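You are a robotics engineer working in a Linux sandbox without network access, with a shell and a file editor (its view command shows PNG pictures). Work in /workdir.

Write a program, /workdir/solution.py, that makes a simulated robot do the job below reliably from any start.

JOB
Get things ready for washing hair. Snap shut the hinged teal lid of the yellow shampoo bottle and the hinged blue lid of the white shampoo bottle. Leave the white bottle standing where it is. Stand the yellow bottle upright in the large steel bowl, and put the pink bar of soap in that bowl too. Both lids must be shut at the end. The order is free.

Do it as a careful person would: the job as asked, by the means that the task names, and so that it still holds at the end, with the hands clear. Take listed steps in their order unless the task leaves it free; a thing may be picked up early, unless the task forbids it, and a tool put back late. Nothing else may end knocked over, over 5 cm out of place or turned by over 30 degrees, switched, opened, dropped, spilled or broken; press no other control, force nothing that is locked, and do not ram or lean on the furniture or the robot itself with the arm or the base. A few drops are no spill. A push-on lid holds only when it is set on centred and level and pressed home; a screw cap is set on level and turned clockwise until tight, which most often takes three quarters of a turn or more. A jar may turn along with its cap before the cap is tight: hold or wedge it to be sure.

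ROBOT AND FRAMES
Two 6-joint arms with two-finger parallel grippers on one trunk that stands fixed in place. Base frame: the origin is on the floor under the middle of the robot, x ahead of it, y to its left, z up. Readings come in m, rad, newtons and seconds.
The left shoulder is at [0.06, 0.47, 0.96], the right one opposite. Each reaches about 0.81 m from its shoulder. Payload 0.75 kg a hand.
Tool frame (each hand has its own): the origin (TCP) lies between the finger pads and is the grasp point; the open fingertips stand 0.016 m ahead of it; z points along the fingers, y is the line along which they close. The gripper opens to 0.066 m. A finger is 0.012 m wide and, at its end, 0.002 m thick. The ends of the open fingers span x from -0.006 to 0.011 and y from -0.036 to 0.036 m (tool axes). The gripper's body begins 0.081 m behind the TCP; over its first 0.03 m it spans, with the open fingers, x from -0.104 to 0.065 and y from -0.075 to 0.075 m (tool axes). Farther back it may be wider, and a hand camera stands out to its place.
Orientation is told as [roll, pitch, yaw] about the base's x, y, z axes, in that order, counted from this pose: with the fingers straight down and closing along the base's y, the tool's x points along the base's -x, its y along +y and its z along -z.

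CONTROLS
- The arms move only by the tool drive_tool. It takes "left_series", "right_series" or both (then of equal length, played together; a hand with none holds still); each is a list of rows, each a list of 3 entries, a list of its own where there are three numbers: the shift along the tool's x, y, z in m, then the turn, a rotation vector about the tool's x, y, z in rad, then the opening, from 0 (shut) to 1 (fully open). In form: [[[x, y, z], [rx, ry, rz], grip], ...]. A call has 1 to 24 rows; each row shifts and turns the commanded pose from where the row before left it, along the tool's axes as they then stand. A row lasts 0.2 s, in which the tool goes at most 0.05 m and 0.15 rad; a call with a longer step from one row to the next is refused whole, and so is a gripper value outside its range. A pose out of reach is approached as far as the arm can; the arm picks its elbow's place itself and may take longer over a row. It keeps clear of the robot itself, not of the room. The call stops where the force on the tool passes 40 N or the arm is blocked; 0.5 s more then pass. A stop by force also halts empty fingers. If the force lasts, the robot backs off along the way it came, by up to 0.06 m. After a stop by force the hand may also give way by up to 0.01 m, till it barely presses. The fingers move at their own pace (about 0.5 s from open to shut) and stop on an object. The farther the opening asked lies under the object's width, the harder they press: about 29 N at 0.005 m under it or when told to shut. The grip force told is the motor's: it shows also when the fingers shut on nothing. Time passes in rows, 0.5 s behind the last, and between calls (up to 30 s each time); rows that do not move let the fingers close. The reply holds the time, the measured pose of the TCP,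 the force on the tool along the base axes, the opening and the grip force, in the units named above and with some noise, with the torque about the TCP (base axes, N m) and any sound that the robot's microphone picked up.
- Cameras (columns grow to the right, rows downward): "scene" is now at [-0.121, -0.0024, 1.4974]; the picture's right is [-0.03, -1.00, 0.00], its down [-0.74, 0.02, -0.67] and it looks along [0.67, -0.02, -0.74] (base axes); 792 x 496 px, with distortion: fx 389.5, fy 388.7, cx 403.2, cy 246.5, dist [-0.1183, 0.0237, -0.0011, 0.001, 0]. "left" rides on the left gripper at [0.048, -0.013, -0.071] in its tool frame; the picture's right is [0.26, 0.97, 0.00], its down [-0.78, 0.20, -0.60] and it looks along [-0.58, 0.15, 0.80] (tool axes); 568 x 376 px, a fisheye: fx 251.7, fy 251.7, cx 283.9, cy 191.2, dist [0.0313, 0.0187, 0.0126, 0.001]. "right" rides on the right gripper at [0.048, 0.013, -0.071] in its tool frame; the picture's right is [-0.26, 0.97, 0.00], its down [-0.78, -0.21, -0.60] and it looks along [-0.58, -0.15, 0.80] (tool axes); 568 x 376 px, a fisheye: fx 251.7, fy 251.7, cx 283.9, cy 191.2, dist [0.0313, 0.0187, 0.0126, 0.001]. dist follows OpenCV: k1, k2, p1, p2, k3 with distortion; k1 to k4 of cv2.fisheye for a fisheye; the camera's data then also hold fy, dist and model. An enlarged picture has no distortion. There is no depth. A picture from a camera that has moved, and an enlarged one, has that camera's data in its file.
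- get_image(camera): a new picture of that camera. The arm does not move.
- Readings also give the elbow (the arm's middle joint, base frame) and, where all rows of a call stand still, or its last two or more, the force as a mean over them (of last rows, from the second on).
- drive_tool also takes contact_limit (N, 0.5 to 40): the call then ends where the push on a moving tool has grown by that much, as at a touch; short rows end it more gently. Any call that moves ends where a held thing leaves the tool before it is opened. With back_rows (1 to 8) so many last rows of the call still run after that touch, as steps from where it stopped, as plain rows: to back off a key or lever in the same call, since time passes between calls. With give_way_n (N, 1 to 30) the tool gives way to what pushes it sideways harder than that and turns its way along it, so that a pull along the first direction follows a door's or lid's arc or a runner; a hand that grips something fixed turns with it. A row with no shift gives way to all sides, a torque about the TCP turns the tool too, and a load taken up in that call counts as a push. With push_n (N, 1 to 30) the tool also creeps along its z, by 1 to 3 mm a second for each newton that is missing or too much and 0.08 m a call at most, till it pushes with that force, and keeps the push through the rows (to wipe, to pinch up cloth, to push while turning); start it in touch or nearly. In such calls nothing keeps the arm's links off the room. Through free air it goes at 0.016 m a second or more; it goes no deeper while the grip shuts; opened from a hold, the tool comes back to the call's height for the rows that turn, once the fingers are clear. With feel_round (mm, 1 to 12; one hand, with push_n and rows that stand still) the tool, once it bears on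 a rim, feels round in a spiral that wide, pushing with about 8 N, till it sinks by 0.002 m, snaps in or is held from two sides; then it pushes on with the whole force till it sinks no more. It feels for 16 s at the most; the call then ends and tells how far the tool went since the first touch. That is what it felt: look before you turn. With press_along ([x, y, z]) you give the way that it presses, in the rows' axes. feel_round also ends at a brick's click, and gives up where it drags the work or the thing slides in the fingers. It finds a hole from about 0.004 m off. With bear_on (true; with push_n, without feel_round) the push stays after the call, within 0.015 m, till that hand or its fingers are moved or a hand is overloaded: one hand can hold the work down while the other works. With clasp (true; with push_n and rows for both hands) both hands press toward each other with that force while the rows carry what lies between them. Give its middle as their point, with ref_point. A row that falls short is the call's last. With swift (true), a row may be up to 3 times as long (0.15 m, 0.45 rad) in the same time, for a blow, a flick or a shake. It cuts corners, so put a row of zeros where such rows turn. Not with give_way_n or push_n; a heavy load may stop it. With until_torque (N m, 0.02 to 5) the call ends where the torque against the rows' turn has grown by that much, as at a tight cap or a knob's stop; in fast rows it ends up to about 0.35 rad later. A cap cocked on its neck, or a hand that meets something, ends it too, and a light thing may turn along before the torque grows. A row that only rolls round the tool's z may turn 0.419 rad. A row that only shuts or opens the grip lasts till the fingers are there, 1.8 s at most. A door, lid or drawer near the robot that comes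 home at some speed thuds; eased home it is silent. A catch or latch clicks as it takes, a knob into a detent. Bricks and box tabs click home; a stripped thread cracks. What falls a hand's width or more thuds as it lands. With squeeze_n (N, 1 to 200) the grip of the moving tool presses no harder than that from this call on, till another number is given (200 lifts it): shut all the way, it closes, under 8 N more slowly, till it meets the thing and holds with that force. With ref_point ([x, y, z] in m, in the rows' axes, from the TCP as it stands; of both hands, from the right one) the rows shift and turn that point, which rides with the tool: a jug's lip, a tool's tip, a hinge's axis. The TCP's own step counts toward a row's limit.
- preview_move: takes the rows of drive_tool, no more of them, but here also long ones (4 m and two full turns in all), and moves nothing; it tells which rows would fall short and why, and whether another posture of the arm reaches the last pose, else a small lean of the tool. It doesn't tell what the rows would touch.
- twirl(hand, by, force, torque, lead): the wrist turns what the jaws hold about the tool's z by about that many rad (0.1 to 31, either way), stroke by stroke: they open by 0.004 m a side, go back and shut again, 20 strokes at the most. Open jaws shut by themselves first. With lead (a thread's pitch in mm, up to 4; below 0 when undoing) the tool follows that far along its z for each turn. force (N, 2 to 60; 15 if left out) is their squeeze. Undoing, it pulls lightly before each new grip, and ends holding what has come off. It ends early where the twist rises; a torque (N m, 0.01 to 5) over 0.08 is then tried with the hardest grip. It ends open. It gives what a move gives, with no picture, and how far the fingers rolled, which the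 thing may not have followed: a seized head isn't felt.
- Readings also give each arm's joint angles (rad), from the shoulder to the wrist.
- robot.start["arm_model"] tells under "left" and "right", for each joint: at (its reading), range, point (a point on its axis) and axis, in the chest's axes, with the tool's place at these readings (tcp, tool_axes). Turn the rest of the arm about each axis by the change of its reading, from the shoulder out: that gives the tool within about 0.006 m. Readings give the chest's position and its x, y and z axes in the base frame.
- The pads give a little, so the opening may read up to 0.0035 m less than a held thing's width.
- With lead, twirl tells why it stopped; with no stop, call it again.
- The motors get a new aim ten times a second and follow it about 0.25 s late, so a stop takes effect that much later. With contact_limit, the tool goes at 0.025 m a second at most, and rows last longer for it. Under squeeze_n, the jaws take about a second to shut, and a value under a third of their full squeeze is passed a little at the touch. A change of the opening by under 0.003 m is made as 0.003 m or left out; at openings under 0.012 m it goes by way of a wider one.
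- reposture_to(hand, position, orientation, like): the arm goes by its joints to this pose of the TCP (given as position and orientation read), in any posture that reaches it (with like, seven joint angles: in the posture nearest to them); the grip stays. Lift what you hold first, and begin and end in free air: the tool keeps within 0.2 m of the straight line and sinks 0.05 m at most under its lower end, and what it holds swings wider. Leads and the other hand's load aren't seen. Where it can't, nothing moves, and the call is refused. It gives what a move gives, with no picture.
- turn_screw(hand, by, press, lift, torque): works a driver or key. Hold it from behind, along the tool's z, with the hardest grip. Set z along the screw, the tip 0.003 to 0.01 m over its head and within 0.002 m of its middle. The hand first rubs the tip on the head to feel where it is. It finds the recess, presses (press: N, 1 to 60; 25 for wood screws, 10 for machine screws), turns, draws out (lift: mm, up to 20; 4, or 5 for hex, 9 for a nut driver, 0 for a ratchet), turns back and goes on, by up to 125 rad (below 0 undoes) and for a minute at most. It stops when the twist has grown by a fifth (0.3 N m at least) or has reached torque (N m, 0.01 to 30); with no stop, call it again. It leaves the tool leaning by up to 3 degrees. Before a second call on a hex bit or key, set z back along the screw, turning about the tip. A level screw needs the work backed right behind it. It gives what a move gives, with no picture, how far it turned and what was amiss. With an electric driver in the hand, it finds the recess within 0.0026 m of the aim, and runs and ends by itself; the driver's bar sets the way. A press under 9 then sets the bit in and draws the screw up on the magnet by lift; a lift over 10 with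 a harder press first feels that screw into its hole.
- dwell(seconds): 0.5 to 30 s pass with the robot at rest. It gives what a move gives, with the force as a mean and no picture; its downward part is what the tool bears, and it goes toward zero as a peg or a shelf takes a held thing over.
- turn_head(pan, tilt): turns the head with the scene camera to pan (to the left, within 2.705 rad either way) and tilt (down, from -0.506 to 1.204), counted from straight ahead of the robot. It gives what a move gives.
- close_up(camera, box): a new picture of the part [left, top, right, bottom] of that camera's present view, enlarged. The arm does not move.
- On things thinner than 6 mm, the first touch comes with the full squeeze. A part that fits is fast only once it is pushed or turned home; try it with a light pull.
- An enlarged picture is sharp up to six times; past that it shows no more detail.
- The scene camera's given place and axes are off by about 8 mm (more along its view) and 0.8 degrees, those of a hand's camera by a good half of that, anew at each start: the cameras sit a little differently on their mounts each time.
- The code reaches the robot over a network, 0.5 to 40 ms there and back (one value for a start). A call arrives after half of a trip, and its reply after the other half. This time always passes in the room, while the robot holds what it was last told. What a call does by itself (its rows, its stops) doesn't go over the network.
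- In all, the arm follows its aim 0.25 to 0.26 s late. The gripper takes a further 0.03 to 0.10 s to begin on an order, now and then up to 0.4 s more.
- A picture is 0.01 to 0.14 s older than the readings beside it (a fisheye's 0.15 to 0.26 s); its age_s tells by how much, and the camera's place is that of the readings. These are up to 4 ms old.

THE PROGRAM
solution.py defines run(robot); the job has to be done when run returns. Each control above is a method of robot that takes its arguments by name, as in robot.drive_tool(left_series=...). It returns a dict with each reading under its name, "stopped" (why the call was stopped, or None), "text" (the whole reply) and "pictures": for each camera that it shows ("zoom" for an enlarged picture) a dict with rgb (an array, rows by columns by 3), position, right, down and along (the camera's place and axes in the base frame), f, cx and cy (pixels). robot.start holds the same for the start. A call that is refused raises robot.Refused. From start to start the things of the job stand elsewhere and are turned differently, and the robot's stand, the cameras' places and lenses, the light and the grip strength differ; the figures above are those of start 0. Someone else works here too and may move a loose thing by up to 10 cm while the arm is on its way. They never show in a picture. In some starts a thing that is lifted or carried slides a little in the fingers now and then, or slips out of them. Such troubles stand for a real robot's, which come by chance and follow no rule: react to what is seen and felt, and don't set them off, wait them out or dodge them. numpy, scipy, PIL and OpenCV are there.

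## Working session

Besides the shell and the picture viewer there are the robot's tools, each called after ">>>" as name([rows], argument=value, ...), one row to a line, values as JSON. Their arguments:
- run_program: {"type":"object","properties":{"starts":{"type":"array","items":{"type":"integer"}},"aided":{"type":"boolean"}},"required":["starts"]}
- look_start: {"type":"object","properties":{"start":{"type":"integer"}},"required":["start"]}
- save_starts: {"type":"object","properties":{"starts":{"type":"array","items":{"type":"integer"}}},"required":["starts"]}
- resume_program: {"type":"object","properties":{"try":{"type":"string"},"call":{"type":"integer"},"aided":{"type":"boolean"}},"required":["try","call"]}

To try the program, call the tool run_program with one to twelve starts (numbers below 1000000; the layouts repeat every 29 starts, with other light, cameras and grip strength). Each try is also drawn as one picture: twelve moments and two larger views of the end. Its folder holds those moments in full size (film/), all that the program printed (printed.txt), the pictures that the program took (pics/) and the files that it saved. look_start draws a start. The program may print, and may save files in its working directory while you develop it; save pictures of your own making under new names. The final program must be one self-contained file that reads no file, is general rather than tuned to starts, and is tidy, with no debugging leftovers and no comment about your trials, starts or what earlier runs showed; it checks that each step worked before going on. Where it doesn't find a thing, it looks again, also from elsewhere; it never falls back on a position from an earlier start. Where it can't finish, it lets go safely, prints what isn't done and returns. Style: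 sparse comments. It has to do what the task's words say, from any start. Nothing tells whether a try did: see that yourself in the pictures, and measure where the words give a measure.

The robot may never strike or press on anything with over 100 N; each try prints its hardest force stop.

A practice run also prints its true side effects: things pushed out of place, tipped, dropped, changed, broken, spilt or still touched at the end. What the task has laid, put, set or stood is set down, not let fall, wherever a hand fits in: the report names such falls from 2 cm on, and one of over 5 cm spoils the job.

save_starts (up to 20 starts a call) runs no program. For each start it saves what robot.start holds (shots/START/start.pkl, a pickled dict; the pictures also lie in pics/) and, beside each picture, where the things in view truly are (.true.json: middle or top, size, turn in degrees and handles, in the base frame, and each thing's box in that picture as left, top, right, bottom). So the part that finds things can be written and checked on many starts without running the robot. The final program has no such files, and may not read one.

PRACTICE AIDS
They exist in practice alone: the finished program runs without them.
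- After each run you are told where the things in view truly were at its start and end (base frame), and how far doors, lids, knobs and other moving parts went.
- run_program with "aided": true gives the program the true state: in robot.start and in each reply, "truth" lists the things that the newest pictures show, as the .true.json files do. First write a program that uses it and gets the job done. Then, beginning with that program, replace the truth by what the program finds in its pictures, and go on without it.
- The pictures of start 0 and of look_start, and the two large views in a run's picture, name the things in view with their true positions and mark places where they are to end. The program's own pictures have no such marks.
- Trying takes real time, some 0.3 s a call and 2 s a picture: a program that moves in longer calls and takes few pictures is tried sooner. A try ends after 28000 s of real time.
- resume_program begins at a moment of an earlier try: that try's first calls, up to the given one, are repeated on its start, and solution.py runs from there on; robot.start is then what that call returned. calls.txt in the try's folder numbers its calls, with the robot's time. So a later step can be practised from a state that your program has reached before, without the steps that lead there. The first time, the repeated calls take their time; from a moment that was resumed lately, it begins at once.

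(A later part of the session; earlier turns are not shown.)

```bash
cd /workdir/dev; cat f_job.py
```

```text
def level(pose):
    """The same place and heading, upright."""
    return pose._replace(R=rot(bearing(pose.R[:, 0]) * UP))


def hand_at(point, R, local=PAD):
    """The tool pose that brings a point of the hand to a point in the room."""
    return Pose(point - R @ local, R)


def approach(goal, steep=0.0):
    """Poses that lead to a goal along the fingers or, with steep, more from above."""
    back = unit(steep * UP - (1 - steep) * goal.R[:, 2])
    return [shifted(goal, distance * back) for distance in (0.075, 0.03, 0)]


def cheapest(options, what):
    cost, choice = min(options, key=lambda option: option[0], default=(np.inf, None))
    if cost == np.inf:
        raise Trouble(f"there is no safe way to {what}")
    return choice


class Room:
    """The known things as obstacles, for checking and choosing motions."""

    def __init__(self, things, without=()):
        clouds = [surface(name, pose) for name, pose in things.items() if name not in without]
        self.tree = cKDTree(np.vstack(clouds + [np.zeros(3)]))

    def clearance(self, arm, track, loaded=False):
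        gap = 0.06
        points = np.vstack([arm.body, surface(arm.holds, arm.held)[::5]]) if loaded else arm.body
        for q in track:
            tool, _, joints = arm.chain(q)
            gap = min(gap, self.tree.query(put(points, tool), distance_upper_bound=0.06)[0].min(),
                      self.tree.query(np.linspace(joints[2], joints[4], 10), distance_upper_bound=0.1)[0].min() - 0.045,
                      put(arm.body[arm.body[:, 2] < -0.03], tool)[:, 2].min() - TABLE,
                      (joints[4] - arm.shoulder) @ heading(-arm.sign * q[0]) - 0.08)
        return gap

    def cost(self, arm, way, margin):
        """How awkward it is to drive through way; infinite if out of reach or too near anything."""
        q = arm.posture(way[0]) if max(map(arm.stretch, way)) < REACH else None
        if q is None:
            return np.inf
        try:
            track = np.array([q] + arm.straight(way[1:], q, 0.03, 0.2))
        except Trouble:
            return np.inf
        gap, bend = self.clearance(arm, track), np.abs(track[:, 4]).min()
        if gap < margin:
            return np.inf
        return (65 * max(0, margin + 0.018 - gap) + 2 * max(0, 0.35 - bend) + 25 * max(0, 0.2 - bend)
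                + 0.3 * np.ptp(track[:, 3]) + 2 * max(0, 0.85 - track[:, 2].min())
                + max(0, np.abs(track[:, 3:]).max() - 2.0))

    def route(self, arm, q):
        """A track by the joints to q, raised or led round as far as the things require."""
        wanted = min(0.05, self.clearance(arm, [arm.q, q], arm.holds) - 0.004)
        routes = []
        for lift, corner in product((0, 0.12, 0.25, 0.4, 0.6), range(3)):
            first, last = [end - np.clip(end[1] + 0.5, 0, lift) * np.eye(6)[1] for end in (arm.q, q)]
            via = [[], [np.r_[last[0], first[1:]]], [np.r_[first[0], last[1:]]]][corner]
            track = arm.jointwise([first, *via, last, q], 0.028 if arm.holds else 0.04)
            gaps = [self.clearance(arm, [posture], arm.holds) for posture in track]
            # Far from its ends, a track has to keep a wider berth.
            tight = sum(gap < 0.035 for gap in gaps)
            routes.append((100 * max(0, wanted - min(gaps)) + 0.1 * tight + 0.03 * len(track), min(gaps), track))
            if min(gaps) >= wanted and not tight:
                break
        _, gap, track = min(routes, key=lambda route: route[0])
        if gap < min(wanted, 0.01):
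            raise Trouble(f"the {arm.side} arm has no clear way")
        return track

    def travel(self, arm, goal):
        """Go to a distant pose; into a narrow place, straight down from above."""
        q = arm.posture(goal)
        if q is None:
            raise Trouble(f"the {arm.side} arm cannot reach there")
        ending, gap = [q], self.clearance(arm, [q], arm.holds)
        if gap < 0.025 and norm(goal.p - arm.pose.p) > 0.15:
            with suppress(Trouble):
                rise = arm.straight([arm.reachable(shifted(goal, 0.1 * UP))], q, 0.02)
                if self.clearance(arm, rise, arm.holds) > gap - 0.002:
                    ending = rise[::-1] + ending
        arm.follow(self.route(arm, ending[0]) + ending[1:])
        if norm(arm.pose.p - goal.p) > 0.01 or norm(rotvec(arm.pose.R @ goal.R.T)) > 0.06:
            arm.move(goal)


class Job:
    def __init__(self, robot):
        self.robot = robot
        self.left, self.right = self.arms = Arm(robot, "left"), Arm(robot, "right")
        self.eyes = Eyes(robot, self.arms)
        self.things = self.eyes.things
        self.missing, self.tries, self.attempt = [], Counter(), 0

    def room(self, *without):
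        return Room(self.things, without)

    def other(self, arm):
        return self.right if arm is self.left else self.left

    def nearer_arm(self, name):
        return min(self.arms, key=lambda arm: norm(self.things[name].p - arm.shoulder))

    def park(self, arm):
        goal = Pose(np.array([0.25, 0.52 * arm.sign, 1.2]), aim(0, 0))
        if norm(arm.pose.p - goal.p) > 0.02:
            self.room().travel(arm, goal)

    def close_in(self, arm, name, way_for):
        """Approach a thing pose by pose, measuring it anew before each move."""
        way = way_for(self.things[name])
        self.room().travel(arm, way[0])
        for i in range(1, len(way)):
            arm.move(way_for(self.eyes.look(arm, name, 0.04 if i == 1 else 0.015))[i], step=0.015, within=0.003)

    # The lids

    @staticmethod
    def sweep_way(bottle, azimuth, tilt, higher=0.0):
        """Poses in which the open hand's rear finger swings the lid over.

        The bottle tips easily, so the finger slides up the lid until that stands upright and only then sinks.
        """
        bottle = level(bottle)
        off = wrap(azimuth - bearing(bottle.R[:, 0]))
        side = -1 if off > 0 else 1
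        R = aim(azimuth, tilt, side * 0.35 * abs(np.sin(off)))
        corner = np.array([np.interp(R[:, 0] @ bottle.R[:, 0], [-0.15, 0.1], [0, 0.009]), -side * OPENING / 2, 0.016])
        past = np.interp(abs(off), [0.8, 2.2], [0, 0.016]) * heading(azimuth)
        near_edge = side * np.interp(abs(off), [1.4, 1.85], [0, 0.016])
        return [hand_at(put(HINGE + [ahead, near_edge, height + higher], bottle) + past, R, corner)
                for ahead, height in ((-0.032, 0.007), (-0.008, 0.03), (0, 0.033), (0.008, 0.032), (0.017, 0.027),
                                      (0.026, 0.021))]

    def plan_sweep(self, arm, name):
        bottle = self.things[name]
        lid_open, lid_shut = self.room(), Room({**self.things, name: bottle._replace(lid=0)})
        options = []
        for swing, tilt in product(np.radians(np.arange(-100, 101, 10)), np.radians([55, 66])):
            azimuth = arm.azimuth(bottle.p) + swing
            off = abs(wrap(azimuth - bearing(bottle.R[:, 0])))
            if off < 2.3:
                way = self.sweep_way(bottle, azimuth, tilt)
                cost = lid_open.cost(arm, approach(way[0]), 0.004) + lid_shut.cost(arm, way, 0.003)
                options.append((cost + 0.25 * swing ** 2 + 0.5 * off ** 2, (azimuth, tilt)))
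        return cheapest(options, f"swing the {name}'s lid")

    def sweep(self, arm, name):
        plan = self.plan_sweep(arm, name) + ((0, 0.004, -0.004)[self.attempt % 3],)
        self.close_in(arm, name, lambda bottle: approach(self.sweep_way(bottle, *plan)[0]))
        if self.things[name].lid < 0.6:
            raise Trouble(f"the {name}'s lid has swung over already")
        self.eyes.snapped.discard(name)
        way = self.sweep_way(self.things[name], *plan)
        arm.move(*way[1:4], step=0.007 * (1 + self.attempt), touching=True)
        if self.eyes.measure(arm, name, self.things[name]).lid > 1.4:
            arm.move(*way[2::-1], step=0.006)
            raise Trouble(f"the {name}'s lid does not follow the finger")
        arm.move(*way[4:], step=0.007)
        arm.move(shifted(backed(arm.pose, 0.025), 0.03 * UP))
        self.things[name] = self.things[name]._replace(lid=0.3)

    @staticmethod
    def press_way(bottle, R, lever):
        ready, touch = [hand_at(put(HINGE + [ahead, 0, height], level(bottle)), R, np.array([0.009, 0, 0.016]))
                        for ahead, height in ((0.026, 0.032), (lever, 0.016))]
        return [shifted(ready, 0.03 * UP - 0.04 * heading(bearing(R[:, 2]))), ready, touch]

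    def plan_press(self, arm, name):
        bottle, others = self.things[name], self.room(name)
        options = []
        for swing, tilt in product(np.radians([0, -20, 20]), np.radians([25, 33, 41, 49, 57])):
            R = aim(arm.azimuth(bottle.p) + swing, tilt)
            options.append((others.cost(arm, self.press_way(bottle, R, 0.035), 0.015) + abs(swing) + tilt, R))
        return cheapest(options, f"press the {name}'s lid")

    def press(self, arm, name):
        R, lever = self.plan_press(arm, name), (0.036, 0.038, 0.033)[self.attempt % 3]
        self.room().travel(arm, self.press_way(self.things[name], R, lever)[0])
        if self.eyes.look(arm, name, 0.04).lid > 0.65:
            raise Trouble(f"the {name}'s lid has not swung over")
        arm.grip = 0.0
        arm.move(self.press_way(self.things[name], R, lever)[1], step=0.01, within=0.002)
        above, _, touch = self.press_way(self.eyes.look(arm, name, 0.015), R, lever)
        arm.move(touch, step=0.005, touching=True)
        step = 0.004 * min(1 + self.attempt, 3)
        with suppress(ForceStop):
            for _ in range(int((0.07 + 0.01 * self.attempt) / step)):
                if "click" in arm.heard or arm.pose.p[2] < touch.p[2] - 0.018:
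                    break
                arm.nudge(-step * UP + (0.4 * (touch.p - arm.pose.p) + 0.0001 * arm.force) * [1, 1, 0])
        try:
            arm.move(above, step=0.012, touching=True)
            arm.set_grip(1.0)
        finally:
            if "click" in arm.heard:
                self.eyes.snapped.add(name)
                self.eyes.touched[name] = self.things[name] = self.things[name]._replace(lid=0.0)

    def shut(self, name):
        arm = self.nearer_arm(name)
        arm.heard = ""
        if self.things[name].lid > 0.6:
            self.sweep(arm, name)
        self.press(arm, name)
        if name not in self.eyes.snapped:
            raise Trouble(f"the {name}'s lid did not click")

    # Holding things

    def grasp(self, arm, name):
        arm.set_grip(0.0)
        if abs(arm.opening - GRIP_WIDTH[name]) > 0.006:
            arm.set_grip(1.0)
            raise Trouble(f"the {arm.side} hand missed the {name}")
        arm.holds, arm.held = name, compose(inverse(arm.pose), self.things.pop(name))
        arm.taken_at = arm.pose

    def check_hold(self, arm, turn=0.12):
        """Make sure that the thing is still in the hand, and measure how it sits there."""
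        if arm.opening < 0.025:
            raise Trouble(f"the {arm.holds} has slipped out of the {arm.side} hand")
        seen = self.eyes.measure(arm, arm.holds, compose(arm.pose, arm.held), (0.008,) * 3 + (turn,) * 3 + (0.01,))
        arm.held = compose(inverse(arm.pose), seen)

    def release(self, arm):
        arm.set_grip(1.0)
        self.things[arm.holds] = compose(arm.pose, arm.held)
        arm.holds = None

    def let_go(self, arm):
        """Release a thing that has been set down. A finger left touching it could hook it, so centre them first."""
        name = arm.holds
        self.release(arm)
        with suppress(Trouble):
            for _ in range(3):
                self.things[name] = self.eyes.measure(arm, name, self.things[name])
                aside = (self.things[name].p - arm.pose.p) @ arm.pose.R[:, 1]
                if abs(aside) < 0.004:
                    break
                arm.move(shifted(arm.pose, np.clip(aside, -0.01, 0.01) * arm.pose.R[:, 1]), step=0.005)
        back = -arm.pose.R[:, 2]
        if back[2] < 0.7:
            back = unit(back * [1, 1, 0.2])
        arm.move(*[arm.reachable(shifted(arm.pose, far * back + rise * UP))
                   for far, rise in ((0.03, 0), (0.06, 0.04))], step=0.01)

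    def raise_load(self, arm):
        rise = RIM + 0.02 - surface(arm.holds, compose(arm.pose, arm.held))[:, 2].min()
        if rise > 0.01:
            arm.move(*[arm.reachable(shifted(arm.pose, part * rise * UP), LOADED_REACH) for part in (0.3, 0.6, 1)],
                     step=0.012)

    # The soap

    @staticmethod
    def soap_grasp(tilt, back):
        """The tool's pose in the soap's frame."""
        return hand_at(np.array([-back, 0, 0.006 * np.cos(tilt)]), aim(0, tilt))

    def plan_lay(self, arm, held):
        """The cost and the pose of bringing the held soap as low into the bowl as the hand allows."""
        bowl, options = self.things["bowl"], [(np.inf, None)]
        azimuth = arm.azimuth(bowl.p)
        offsets = np.arange(-0.02, 0.041, 0.004)[:, None] * heading(azimuth)
        for tilt in np.radians(np.arange(10, 56, 1.5)):
            hand = Pose(bowl.p, aim(azimuth, tilt))
            soap = compose(hand, held)
            touch = rise_needed(put(SOAP, soap) + offsets[:, None], bowl)
            clear = rise_needed(put(arm.body[arm.body[:, 2] < -0.03], hand) + offsets[:, None], bowl, 0.008)
            for offset, low, free in zip(offsets, touch, clear):
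                goal = shifted(hand, offset + max(low - 0.003, free) * UP)
                if arm.stretch(goal) < REACH - 0.001 and free - low < 0.035:
                    drop = soap.p[2] + max(low, free) - (bowl.p[2] - RIM + BOWL_FLOOR + 0.015)
                    options.append((50 * drop + 25 * max(0, free - low + 0.016) + 0.3 * abs(soap.R[2, 0]), goal))
        return min(options, key=lambda option: option[0])

    def plan_takeover(self, arm):
        """The cost of laying the soap down, and the grasp at one end that suits it best."""
        grasps = [self.soap_grasp(tilt, 0.019) for tilt in np.radians([20, 30, 40, 50, 60, 70, 80])]
        return min(((self.plan_lay(arm, inverse(grasp))[0], grasp) for grasp in grasps), key=lambda option: option[0])

    def plan_soap(self, arm):
        """A grasp that suits laying the soap down or handing it over, and how steeply to approach it."""
        soap, room, options = level(self.things["soap"]), self.room("soap"), []
        handed = self.plan_takeover(self.other(arm))[0] + HANDOVER_COST
        for tilt, back in product(np.radians(np.arange(-15, 46, 7.5)), (0, 0.019, -0.019)):
            grasp = self.soap_grasp(tilt, back)
            lay_cost = min(self.plan_lay(arm, inverse(grasp))[0], handed if back else np.inf)
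            for turn, steep in product((0, np.pi), (0, 1)):
                choice = compose(Pose(0, rot(turn * UP)), grasp)
                cost = room.cost(arm, approach(compose(soap, choice), steep), 0.006)
                options.append((cost + lay_cost + 10 * abs(back) + 0.2 * (back * tilt < 0) + 0.1 * steep, (choice, steep)))
        return cheapest(options, "take the soap")

    def plan_meeting(self, giver, taker):
        """Where the giver holds the soap out over the bowl, and the taker's grasp of it."""
        room, options, grasp = self.room(), [], self.plan_takeover(taker)[1]
        for flip in (X, Y, UP, 0 * UP):
            choice = compose(Pose(0, rot(np.pi * flip)), grasp)
            taking = compose(giver.held, choice)
            gap = cKDTree(giver.body).query(put(taker.body, taking))[0].min()
            if gap < 0.005 or taking.R[2, 2] > 0:
                continue
            for x, azimuth, roll in product((0.52, 0.48, 0.44), np.radians(np.arange(50, 111, 10)), (-1, 1)):
                place = np.array([x, 0, 1.14])
                give = hand_at(place, aim(-giver.sign * azimuth, np.pi / 2, roll * np.pi / 2), giver.held.p)
                cost = room.cost(giver, approach(give), 0.02) + room.cost(taker, approach(compose(give, taking)), 0.02)
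                options.append((cost + 0.3 * abs(azimuth - 1.4) + 5 * abs(x - self.things["bowl"].p[0]) - 40 * gap,
                                (give, choice)))
        return min(options, key=lambda option: option[0], default=(np.inf, None))

    def hand_over(self, giver, taker, give, grasp):
        self.room().travel(giver, give)
        self.check_hold(giver)
        self.things["soap"] = compose(giver.pose, giver.held)
        self.close_in(taker, "soap", lambda soap: approach(compose(soap, grasp)))
        self.grasp(taker, "soap")
        taker.taken_at = Pose(np.array([0.38, 0.42 * taker.sign, TABLE + 0.025]), aim(0, 0.4))
        giver.set_grip(1.0)
        giver.holds = None
        giver.move(backed(giver.pose, 0.08), step=0.015)
        self.park(giver)
        self.check_hold(taker)

    def lay_way(self, arm):
        goal = cheapest([self.plan_lay(arm, arm.held)], "lay the soap into the bowl")
        top = self.things["bowl"].p[2] + 0.03 - put(SOAP, compose(goal, arm.held))[:, 2].min()
        return [arm.reachable(shifted(goal, rise * UP)) for rise in (top, 0.6 * top, 0.025, 0)]

    def lay_soap(self, arm):
        self.room().travel(arm, self.lay_way(arm)[0])
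        self.check_hold(arm)
        self.eyes.check_bowl()
        way = self.lay_way(arm)
        arm.move(*way[:3], step=0.02)
        arm.move(way[3], step=0.007, touching=True)
        self.release(arm)
        arm.move(way[2], step=0.015)
        slack = (0.02, 0.02, 0.004, 0.15, 0.15, 0.4, 0.01)
        with suppress(Trouble):
            self.things["soap"] = self.eyes.measure(arm, "soap", self.things["soap"], slack)
        arm.move(way[1], way[0], step=0.02)

    def deliver_soap(self, arm):
        other = self.other(arm)
        if self.plan_takeover(other)[0] + HANDOVER_COST < self.plan_lay(arm, arm.held)[0]:
            cost, meeting = self.plan_meeting(arm, other)
            if cost < np.inf:
                self.hand_over(arm, other, *meeting)
                arm = other
        self.lay_soap(arm)

    def take_soap(self):
        arm = self.nearer_arm("soap")
        grasp, steep = self.plan_soap(arm)
        self.close_in(arm, "soap", lambda soap: approach(compose(level(soap), grasp), steep))
        self.grasp(arm, "soap")
        arm.move(approach(arm.pose, steep)[0], step=0.015)
        self.check_hold(arm)
        self.raise_load(arm)
        self.deliver_soap(arm)

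    # The yellow bottle

    def stand_way(self, arm, held, swing, side):
        """Poses that lower the bottle beside the soap and shove that aside; and how far it is shoved."""
        bowl = self.things["bowl"]
        R = rot((arm.azimuth(bowl.p) + swing - bearing(held.R[2])) * UP)
        away, entry = side * R[:, 0], 0.0
        if self.eyes.in_bowl("soap"):
            soap = self.things["soap"]
            away = side * heading(bearing(soap.R[:, 0]) + np.pi / 2)
            entry = max(0.0, (soap.p - bowl.p) @ away + 0.036 + (BODY @ R.T @ away).max())
        final, way = min(entry, 0.021), []
        for offset in np.linspace(entry, final, 3):
            bottle = Pose(bowl.p + offset * away, R)
            way.append(compose(shifted(bottle, rise_needed(put(BODY, bottle), bowl, 0.005) * UP), inverse(held)))
        top = bowl.p[2] + 0.02 + BOTTLE_HEIGHT - compose(way[0], held).p[2]
        above = [arm.reachable(shifted(way[0], part * top * UP), LOADED_REACH) for part in (1, 0.6, 0.25)]
        return above + way, entry - final

    def plan_stand(self, arm, held, room, before):
        options = []
        for swing, side in product(np.radians([0, -12, 12]), (-1, 1)):
            way, shove = self.stand_way(arm, held, swing, side)
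            strain = max(0, max(map(arm.stretch, way[3:])) - 0.535)
            drawn_in = norm((way[0].p - way[3].p)[:2])
            cost = room.cost(arm, before + way, 0.008) + 40 * shove + 10 * drawn_in + 15 * strain + 3 * abs(swing)
            options.append((cost, (swing, side)))
        return min(options, key=lambda option: option[0])

    def lifted(self, arm, hand):
        return arm.reachable(shifted(hand, (RIM + 0.02 - TABLE) * UP), LOADED_REACH)

    def plan_bottle(self, arm):
        """The grasp of the cap that lets the bottle end broadside to the soap."""
        bottle, room, options = level(self.things["yellow bottle"]), self.room("yellow bottle"), []
        for swing, tilt in product(np.radians(np.arange(-90, 91, 15)), np.radians([56, 63, 70, 77])):
            hand = hand_at(bottle.p - 0.006 * UP, aim(arm.azimuth(bottle.p) + swing, tilt))
            grasp, before = compose(inverse(bottle), hand), approach(hand) + [self.lifted(arm, hand)]
            if room.cost(arm, before, 0.012) < np.inf:
                strain = max(0, arm.stretch(hand) - LOADED_REACH + 0.005)
                cost = self.plan_stand(arm, inverse(grasp), room, before)[0]
                options.append((cost + 0.15 * swing ** 2 + 80 * strain, grasp))
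        return cheapest(options, "take the yellow bottle")

    def take_bottle(self):
        arm = self.nearer_arm("yellow bottle")
        grasp = self.plan_bottle(arm)
        self.close_in(arm, "yellow bottle", lambda bottle: approach(compose(level(bottle), grasp)))
        # The cap's known height shows how far this arm hangs under its readings.
        arm.sag = 0.4 * (self.things["yellow bottle"].p[2] - TABLE - BOTTLE_HEIGHT)
        self.grasp(arm, "yellow bottle")
        arm.move(arm.reachable(shifted(arm.taken_at, 0.02 * UP)), step=0.008)
        self.check_hold(arm)
        if inverse(arm.held).p[2] > 0.002:
            arm.settle(0.03)
            self.let_go(arm)
            raise Trouble("the yellow bottle slid down in the fingers")
        arm.move(self.lifted(arm, arm.taken_at), step=0.015)
        self.stand_bottle(arm)

    def undo_turn(self, arm, seen, goal):
        """Make up for a turn that the bowl's wall or the soap has given the bottle in the fingers."""
        with suppress(Trouble):
            now = self.eyes.measure(arm, arm.holds, compose(arm.pose, seen), (0.005,) * 3 + (0.1, 0.1, 0.05, 0.01))
            change = compose(compose(seen, inverse(now)), arm.pose)
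            if 0.04 < norm(rotvec(change.R)) < 0.25:
                goal, arm.held = compose(goal, change), compose(inverse(change), arm.held)
                arm.move(goal, step=0.004, touching=True)
        return goal

    def stand_bottle(self, arm):
        room = self.room()
        plan = cheapest([self.plan_stand(arm, arm.held, room, [])], "stand the yellow bottle in the bowl")
        top = self.stand_way(arm, arm.held, *plan)[0][0]
        if abs(arm.q[3]) < 2 and room.cost(arm, [arm.reachable(arm.pose), top], 0.008) < 4:
            arm.move(top, step=0.02)
        else:
            room.travel(arm, top)
        self.check_hold(arm)
        seen = arm.held
        self.eyes.check_bowl()
        self.eyes.measure_load(arm, arm.sag)
        way = self.stand_way(arm, arm.held, *plan)[0]
        arm.move(*way[:3], step=0.015)
        arm.move(way[3], step=0.008)
        with suppress(ForceStop):
            arm.move(*way[4:], step=0.005, touching=True)
        goal = self.undo_turn(arm, seen, way[-1])
        bears = arm.settle(0.03)
        miss = arm.pose.p - goal.p + 0.005 * UP
        if 0.011 < miss[2] < 0.02:
            arm.sag += 0.7 * miss[2]
        if not bears or norm(miss[:2]) > 0.015 or miss[2] > 0.011:
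            raise Trouble("the yellow bottle does not come down freely on the floor of the bowl")
        self.let_go(arm)

    @staticmethod
    def righting(bottle, part):
        """The fallen bottle, swung that part of the way up about its foot."""
        axis = bottle.R[:, 2]
        across = unit(np.cross(axis, UP))
        foot = bottle.p - 0.192 * axis + 0.02 * np.cross(axis, across)
        return compose(Pose(foot, rot(part * lean(bottle) * across)), shifted(bottle, -foot))

    def righting_way(self, arm, bottle, first, last, roll):
        """The hand's poses for that swing; the cap pivots between the fingers where the hand cannot follow."""
        way = [hand_at(put(-0.004 * UP, self.righting(bottle, part)),
                       aim(bearing(bottle.R[:, 2]), first + part * (last - first), roll))
               for part in np.linspace(0, 1, 7)]
        return way[:1] + [arm.reachable(pose, LOADED_REACH) for pose in way[1:]]

    def plan_righting(self):
        bottle, room, options = self.things["yellow bottle"], self.room("yellow bottle"), []
        tilts = np.radians(np.arange(-60, 61, 15))
        for arm, first, last, roll in product(self.arms, tilts, tilts, (0, np.pi)):
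            pivot = lean(bottle) + first - last
            if 0 < lean(bottle) + first < 2.2 and -0.2 < pivot < 1.7:
                way = self.righting_way(arm, bottle, first, last, roll)
                dragged = norm(way[-1].p - self.righting(bottle, 1).p)
                cost = room.cost(arm, approach(way[0]) + way[1:], 0.006) + 0.4 * abs(pivot) + 10 * dragged
                options.append((cost, (arm, first, last, roll)))
        return cheapest(options, "stand the yellow bottle up")

    def right_bottle(self):
        arm, *plan = self.plan_righting()
        self.close_in(arm, "yellow bottle", lambda bottle: approach(self.righting_way(arm, bottle, *plan)[0]))
        bottle = self.things["yellow bottle"]
        way = self.righting_way(arm, bottle, *plan)
        self.grasp(arm, "yellow bottle")
        arm.taken_at = way[-1]
        arm.held = compose(inverse(way[-1]), self.righting(bottle, 1)._replace(p=put(PAD, way[-1]) + 0.004 * UP))
        arm.move(*way[1:], arm.reachable(shifted(way[-1], 0.02 * UP), LOADED_REACH), step=0.012)
        for _ in range(2):
            self.check_hold(arm, 0.3)
            self.eyes.measure_load(arm, 0)
            bottle = compose(arm.pose, arm.held)
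            arm.move(arm.reachable(compose(level(bottle), inverse(arm.held))), step=0.01)
        if "bowl" not in self.things or norm((bottle.p - self.things["bowl"].p)[:2]) > 0.13:
            arm.settle(0.05)
            self.let_go(arm)

    # The whole job

    def withdraw(self, arm):
        """Bring a hand into free air after a step has ended or broken off."""
        if arm.holds and arm.opening < 0.025:
            arm.holds = None
        if arm.holds:
            return self.raise_load(arm)
        if arm.grip < 1:
            arm.set_grip(1.0)
        room = self.room()
        if room.clearance(arm, [arm.q]) < 0.02:
            goals = [arm.reachable(approach(arm.pose, steep)[0]) for steep in (0, 0.5, 1)]
            tracks = [arm.straight([goal], arm.q, 0.012) for goal in goals]
            arm.follow(max(tracks, key=lambda track: sum(room.clearance(arm, [q]) for q in track)))
        self.park(arm)

    def search(self):
        """Look for what is missing with the head turned, then with the hands."""
        for pan in (0.35, -0.35):
            if self.missing:
                self.robot.turn_head(pan=pan, tilt=0.9)
                self.missing = self.eyes.survey(self.missing)
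                self.robot.turn_head(pan=0, tilt=0.8)
        for arm in self.arms:
            for x, y, azimuth, tilt in ((0.3, 0.3, 0.0, 0.0), (0.47, 0.33, -1.1, 0.2)):
                if self.missing and not any(other.holds for other in self.arms):
                    lookout = Pose(np.array([x, y * arm.sign, 1.15]), aim(azimuth * arm.sign, tilt))
                    self.room().travel(arm, arm.reachable(lookout, LOADED_REACH))
                    self.missing = self.eyes.survey(self.missing, arm.side)
            if not arm.holds:
                self.park(arm)

    def take_stock(self):
        for arm in self.arms:
            self.withdraw(arm)
        loads = [arm.holds for arm in self.arms if arm.holds]
        missing = self.eyes.survey([name for name in ("bowl", *LIDDED, "soap") if name not in loads])
        self.missing = [name for name in missing if name == "bowl" or not loads]
        self.search()

    def steps_left(self):
        """What remains to be done: its wording, the things it needs in sight, and how."""
        for arm in self.arms:
            if arm.holds:
                step = self.deliver_soap if arm.holds == "soap" else self.stand_bottle
                return [(f"bring the {arm.holds} into the bowl", ["bowl"], partial(step, arm))]
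        steps = [(f"snap the {name}'s lid shut", [name], partial(self.shut, name))
                 for name in LIDDED if self.eyes.lid_open(name)]
        if "soap" in self.missing or not self.eyes.in_bowl("soap"):
            steps.append(("put the soap in the bowl", ["soap", "bowl"], self.take_soap))
        name = "yellow bottle"
        if name in self.missing or not self.eyes.in_bowl(name) or lean(self.things[name]) > 0.12:
            steps.append(("stand the yellow bottle in the bowl", [name, "bowl"], self.take_bottle))
        return steps

    def put_back(self, arm):
        """Set down on the table what cannot be brought into the bowl."""
        self.room().travel(arm, self.lifted(arm, arm.taken_at))
        arm.move(shifted(arm.taken_at, 0.015 * UP), step=0.012)
        arm.settle(0.04)
        self.let_go(arm)

    def work(self):
        """Take the next step; tells whether there was one that may still succeed."""
        self.take_stock()
        for what, needs, step in self.steps_left():
            if self.tries[what] < TRIES and not set(needs) & set(self.missing):
                self.attempt = self.tries[what]
                self.tries[what] += 1
                if "yellow bottle" in needs and lean(self.things["yellow bottle"]) > 0.35:
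                    step = self.right_bottle
                step()
                return True
        loaded = [arm for arm in self.arms if arm.holds]
        for arm in loaded:
            self.put_back(arm)
        return bool(loaded)
```

```bash
cd /workdir/dev; cat a_head.py b_arm.py g_run.py
```

```text
"""Snap both shampoo lids shut, then put the soap and the yellow bottle into the steel bowl."""
from collections import Counter, namedtuple
from contextlib import suppress
from functools import partial
from itertools import product

import cv2
import numpy as np
from scipy.optimize import least_squares
from scipy.spatial import cKDTree
from scipy.spatial.transform import Rotation

X, Y, UP = np.eye(3)
DOWN_POSE = np.diag([-1.0, 1.0, -1.0])
TABLE = 0.85
BOWL_FLOOR = TABLE + 0.004
RIM = TABLE + 0.125
BOTTLE_HEIGHT = 0.195
OPENING = 0.066
WRIST = 0.2
REACH = 0.588
LOADED_REACH = 0.576
HANDOVER_COST = 0.9
LIDDED = ("white bottle", "yellow bottle")
TRIES = 5

Pose = namedtuple("Pose", "p R lid", defaults=[0.0])


class Trouble(Exception):
    """A step that cannot be carried out as things stand."""


class ForceStop(Trouble):
    """A move that the force limit cut short."""


def norm(v):
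    return np.linalg.norm(v, axis=-1)


def unit(v):
    return np.asarray(v, float) / norm(v)[..., None]


def rot(v):
    return cv2.Rodrigues(np.asarray(v, float))[0]


def rotvec(R):
    return Rotation.from_matrix(R).as_rotvec()


def heading(azimuth):
    return np.stack([np.cos(azimuth), np.sin(azimuth), 0 * azimuth], -1)


def bearing(v):
    return np.arctan2(v[1], v[0])


def wrap(angle, period=2 * np.pi):
    return (angle + period / 2) % period - period / 2


def aim(azimuth, tilt, roll=0.0):
    """Tool axes for fingers that lean from straight down by tilt towards azimuth."""
    return rot(azimuth * UP) @ rot(-tilt * Y) @ DOWN_POSE @ rot(roll * UP)


def put(points, frame):
    return np.asarray(points) @ frame.R.T + frame.p


def compose(frame, pose):
    return Pose(put(pose.p, frame), frame.R @ pose.R, pose.lid)


def inverse(pose):
    return Pose(-pose.R.T @ pose.p, pose.R.T)


def shifted(pose, by):
    return pose._replace(p=pose.p + by)


def backed(pose, distance):
    return shifted(pose, -distance * pose.R[:, 2])


def lean(pose):
    return np.arccos(np.clip(pose.R[2, 2], -1, 1))


class Arm:
    """One arm: its kinematics, and moves that lead the joints through their friction."""

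    def __init__(self, robot, side):
        self.robot, self.side = robot, side
        self.sign = 1 if side == "left" else -1
        model, chest = robot.start["arm_model"][side], np.array(robot.start["chest position"])
        self.used = [i for i, (low, high) in enumerate(model["range"]) if high > low]
        self.q0 = np.array(model["at"])[self.used]
        self.low, self.high = np.array(model["range"])[self.used].T
        self.points = np.array(model["point"])[self.used] + chest
        self.axes = unit(np.array(model["axis"])[self.used])
        self.tool0 = Pose(model["tcp"] + chest, Rotation.from_matrix(np.transpose(model["tool_axes"])).as_matrix())
        self.shoulder = self.points[1]
        self.body = hand_points(self.sign)
        self.grip, self.heard = 1.0, ""
        self.holds, self.held, self.taken_at, self.sag = None, None, None, 0.0
        self.read(robot.start)
        self.command, self.lead = self.q, np.zeros(6)

    def read(self, reply):
        turned = Rotation.from_euler("xyz", reply[self.side + "_orientation"]).as_matrix()
        self.pose = Pose(np.array(reply[self.side + "_position"]), turned @ DOWN_POSE)
        self.opening = reply[self.side + "_opening"]
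        self.force = np.array(reply[self.side + "_force"])
        self.heard += str(reply.get("heard") or "")
        self.q = self.solve(self.pose, np.array(reply[self.side + "_joint angles"])[self.used])[0]

    def chain(self, q):
        """The tool's pose, and each joint's axis and place."""
        R, t, axes, points = np.eye(3), np.zeros(3), [], []
        for axis, point, turn in zip(self.axes, self.points, q - self.q0):
            axes.append(R @ axis)
            points.append(R @ point + t)
            R = R @ rot(axis * turn)
            t = points[-1] - R @ point
        return compose(Pose(t, R), self.tool0), np.array(axes), np.array(points)

    def tool(self, q):
        return self.chain(q)[0]

    def solve(self, goal, q):
        for _ in range(40):
            tool, axes, points = self.chain(q)
            error = np.r_[goal.p - tool.p, WRIST * rotvec(goal.R @ tool.R.T)]
            if norm(error) < 1e-4:
                break
            J = np.vstack([np.cross(axes, tool.p - points).T, WRIST * axes.T])
            step = np.linalg.solve(J.T @ J + 2e-5 * np.eye(6), J.T @ error)
            q = np.clip(q + step * min(1.0, 0.4 / np.abs(step).max()), self.low, self.high)
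        return q, norm(error)

    def stretch(self, pose):
        return norm(backed(pose, WRIST).p - self.shoulder)

    def azimuth(self, point):
        return bearing(point - self.shoulder)

    def reachable(self, pose, reach=REACH):
        """The pose, drawn in level towards the shoulder if it lies too far out."""
        wrist = backed(pose, WRIST).p - self.shoulder
        excess = norm(wrist[:2]) - np.sqrt(max(0, (reach - 0.001) ** 2 - wrist[2] ** 2))
        return shifted(pose, -max(0, excess) * heading(bearing(wrist)))

    def posture(self, pose):
        """Joint angles for a pose, with the forearm rolled least; None if out of reach."""
        if not 0.2 < self.stretch(pose) < REACH + 0.008:
            return None
        wrist = backed(pose, WRIST).p
        q = np.array([-self.sign * self.azimuth(wrist), 0, 1.2, 0, 0, 0])
        for _ in range(7):
            straight, axes, points = self.chain(q)
            q[:3] += np.clip(np.linalg.solve(np.cross(axes[:3], points[4] - points[:3]).T, wrist - points[4]), -0.5, 0.5)
        a, b, c = Rotation.from_matrix(straight.R.T @ pose.R @ rot(1e-4 * Y)).as_euler("ZYZ")
        signs = np.sign(np.sum(axes[3:] * straight.R.T[[2, 1, 2]], 1))
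        both = [np.r_[q[:3], wrap(signs * angles)] for angles in ((a, b, c), (a + np.pi, -b, c + np.pi))]
        both = [q for q in both if np.all((q > self.low + 0.1) & (q < self.high - 0.1))]
        return min(both, key=lambda q: q[3] ** 2 + 0.7 * q[5] ** 2, default=None)

    def straight(self, way, q, step=0.03, turn=0.11):
        """Joint angles along straight lines through the poses of way."""
        track, last = [], self.tool(q)
        for goal in way:
            swing = rotvec(goal.R @ last.R.T)
            count = int(max(norm(goal.p - last.p) / step, norm(swing) / turn)) + 1
            for part in np.arange(1, count + 1) / count:
                q, miss = self.solve(Pose(last.p + part * (goal.p - last.p), rot(part * swing) @ last.R), q)
                if miss > 0.003:
                    raise Trouble(f"the {self.side} arm cannot reach there")
                track.append(q)
            last = goal
        return track

    def jointwise(self, postures, step):
        """Joint angles along straight lines in joint space."""
        track, last = [], self.q
        for q in postures:
            count = np.max(np.abs(q - last) / [step / 0.7, step / 0.7, step / 0.5, 0.14, 0.11, 0.14])
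            track += list(np.linspace(last, q, int(np.ceil(count)) + 1)[1:])
            last = q
        return track or [last]

    def friction(self, q):
        """Each joint's sag and the half-width of its dead band."""
        tool, _, points = self.chain(q)
        levers = (np.array([points[2], points[4], tool.p]) - self.shoulder) @ heading(self.azimuth(points[4]))
        lever = levers @ [0.35, 0.4, 0.25]
        return (np.array([0, 40 * lever, 0, 0, 3, 0]) / 1000,
                np.array([3.5, 10.5 + 23 * lever, 8.5, 4.5, 5, 4.5]) / 1000)

    def send(self, commands, leeway=0.12):
        """Drive the commanded pose through these joint angles; the hand must stay within leeway of it."""
        rows, places, (p, R, _) = [], [], self.tool(self.command)
        for goal in map(self.tool, commands):
            swing = rotvec(R.T @ goal.R)
            count = int(max(norm(goal.p - p) / 0.048, norm(swing) / 0.145)) + 1
            places += list(np.linspace(p, goal.p, count + 1)[1:])
            for _ in range(count):
                rows.append([(R.T @ (goal.p - p) / count).tolist(), (swing / count).tolist(), self.grip])
                R = R @ rot(swing / count)
            p = goal.p
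        for first in range(0, len(rows), 24):
            reply = self.robot.drive_tool(**{self.side + "_series": rows[first:first + 24]})
            self.read(reply)
            stopped = reply["stopped"]
            if stopped or norm(self.pose.p - places[first:first + 24][-1]) > leeway:
                sag, band = self.friction(self.q)
                self.command, self.lead = self.q, np.clip(sag / band, -1, 1)
                kind = ForceStop if "force" in str(stopped) else Trouble
                raise kind(f"the {self.side} arm did not get there: {stopped or 'it fell short'}")
        self.command = commands[-1]

    def lead_along(self, track, touching):
        commands, last, lead = [], self.q, self.lead
        for i, q in enumerate(track):
            ahead = track[min(i + 1, len(track) - 1)] - last
            lead = np.where(np.abs(ahead) > 0.002, np.sign(ahead), lead)
            sag, band = self.friction(q)
            if i == 0 and np.any(np.abs(lead - self.lead)[:3] > 0.5) and not touching:
                commands.append(self.q - sag + 0.9 * lead * band)
            commands.append(q - sag + lead * band)
            last = q
        self.lead = lead
        self.send(commands + commands[-1:], 0.06)
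        if not touching:
            self.command = self.q - sag + lead * band

    def follow(self, track, touching=False):
        """Drive along a track. Friction alone can trip the force stop; so go on slowly while that gets ahead."""
        stops = []
        while True:
            try:
                return self.lead_along(track, touching)
            except ForceStop:
                if self.q[2] > 1.3 or any(norm(self.pose.p - stop) < 0.008 for stop in stops):
                    raise
                stops.append(self.pose.p)
                passed = np.argmin(norm(np.array(track) - self.q))
                track = self.jointwise(track[min(passed + 1, len(track) - 1):], 0.008)

    def move(self, *way, step=0.03, within=None, touching=False):
        """Straight moves through the poses; with within, the last is corrected until it is that near."""
        self.follow(self.straight(way, self.q, step), touching)
        for _ in range(2):
            if within and norm(self.pose.p - way[-1].p) > within:
                self.follow(self.straight(way[-1:], self.q, step))

    def nudge(self, by):
        """Shift the commanded pose, whatever the hand bears on."""
        self.send([self.solve(shifted(self.tool(self.command), by), self.command)[0]])

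    def settle(self, depth):
        """Sink in small steps until the hand bears on something; tells whether it does."""
        floor, stalls = self.pose.p[2] - depth, 0
        while stalls < 2 and self.pose.p[2] > floor:
            before = self.pose.p[2]
            with suppress(ForceStop):
                self.nudge(-0.0035 * UP)
            stalls = stalls + 1 if before - self.pose.p[2] < 0.0012 else 0
        return stalls == 2

    def set_grip(self, grip):
        self.grip = grip
        self.send([self.command] * 3)


def run(robot):
    job = Job(robot)
    robot.turn_head(pan=0, tilt=0.8)
    for _ in range(6 * TRIES):
        try:
            if not job.work():
                break
        except (Trouble, robot.Refused) as trouble:
            print("Trouble:", trouble)
    left = [what for what, _, _ in job.steps_left()]
    print("Not done: " + "; ".join(left) if left else "Done.")
```

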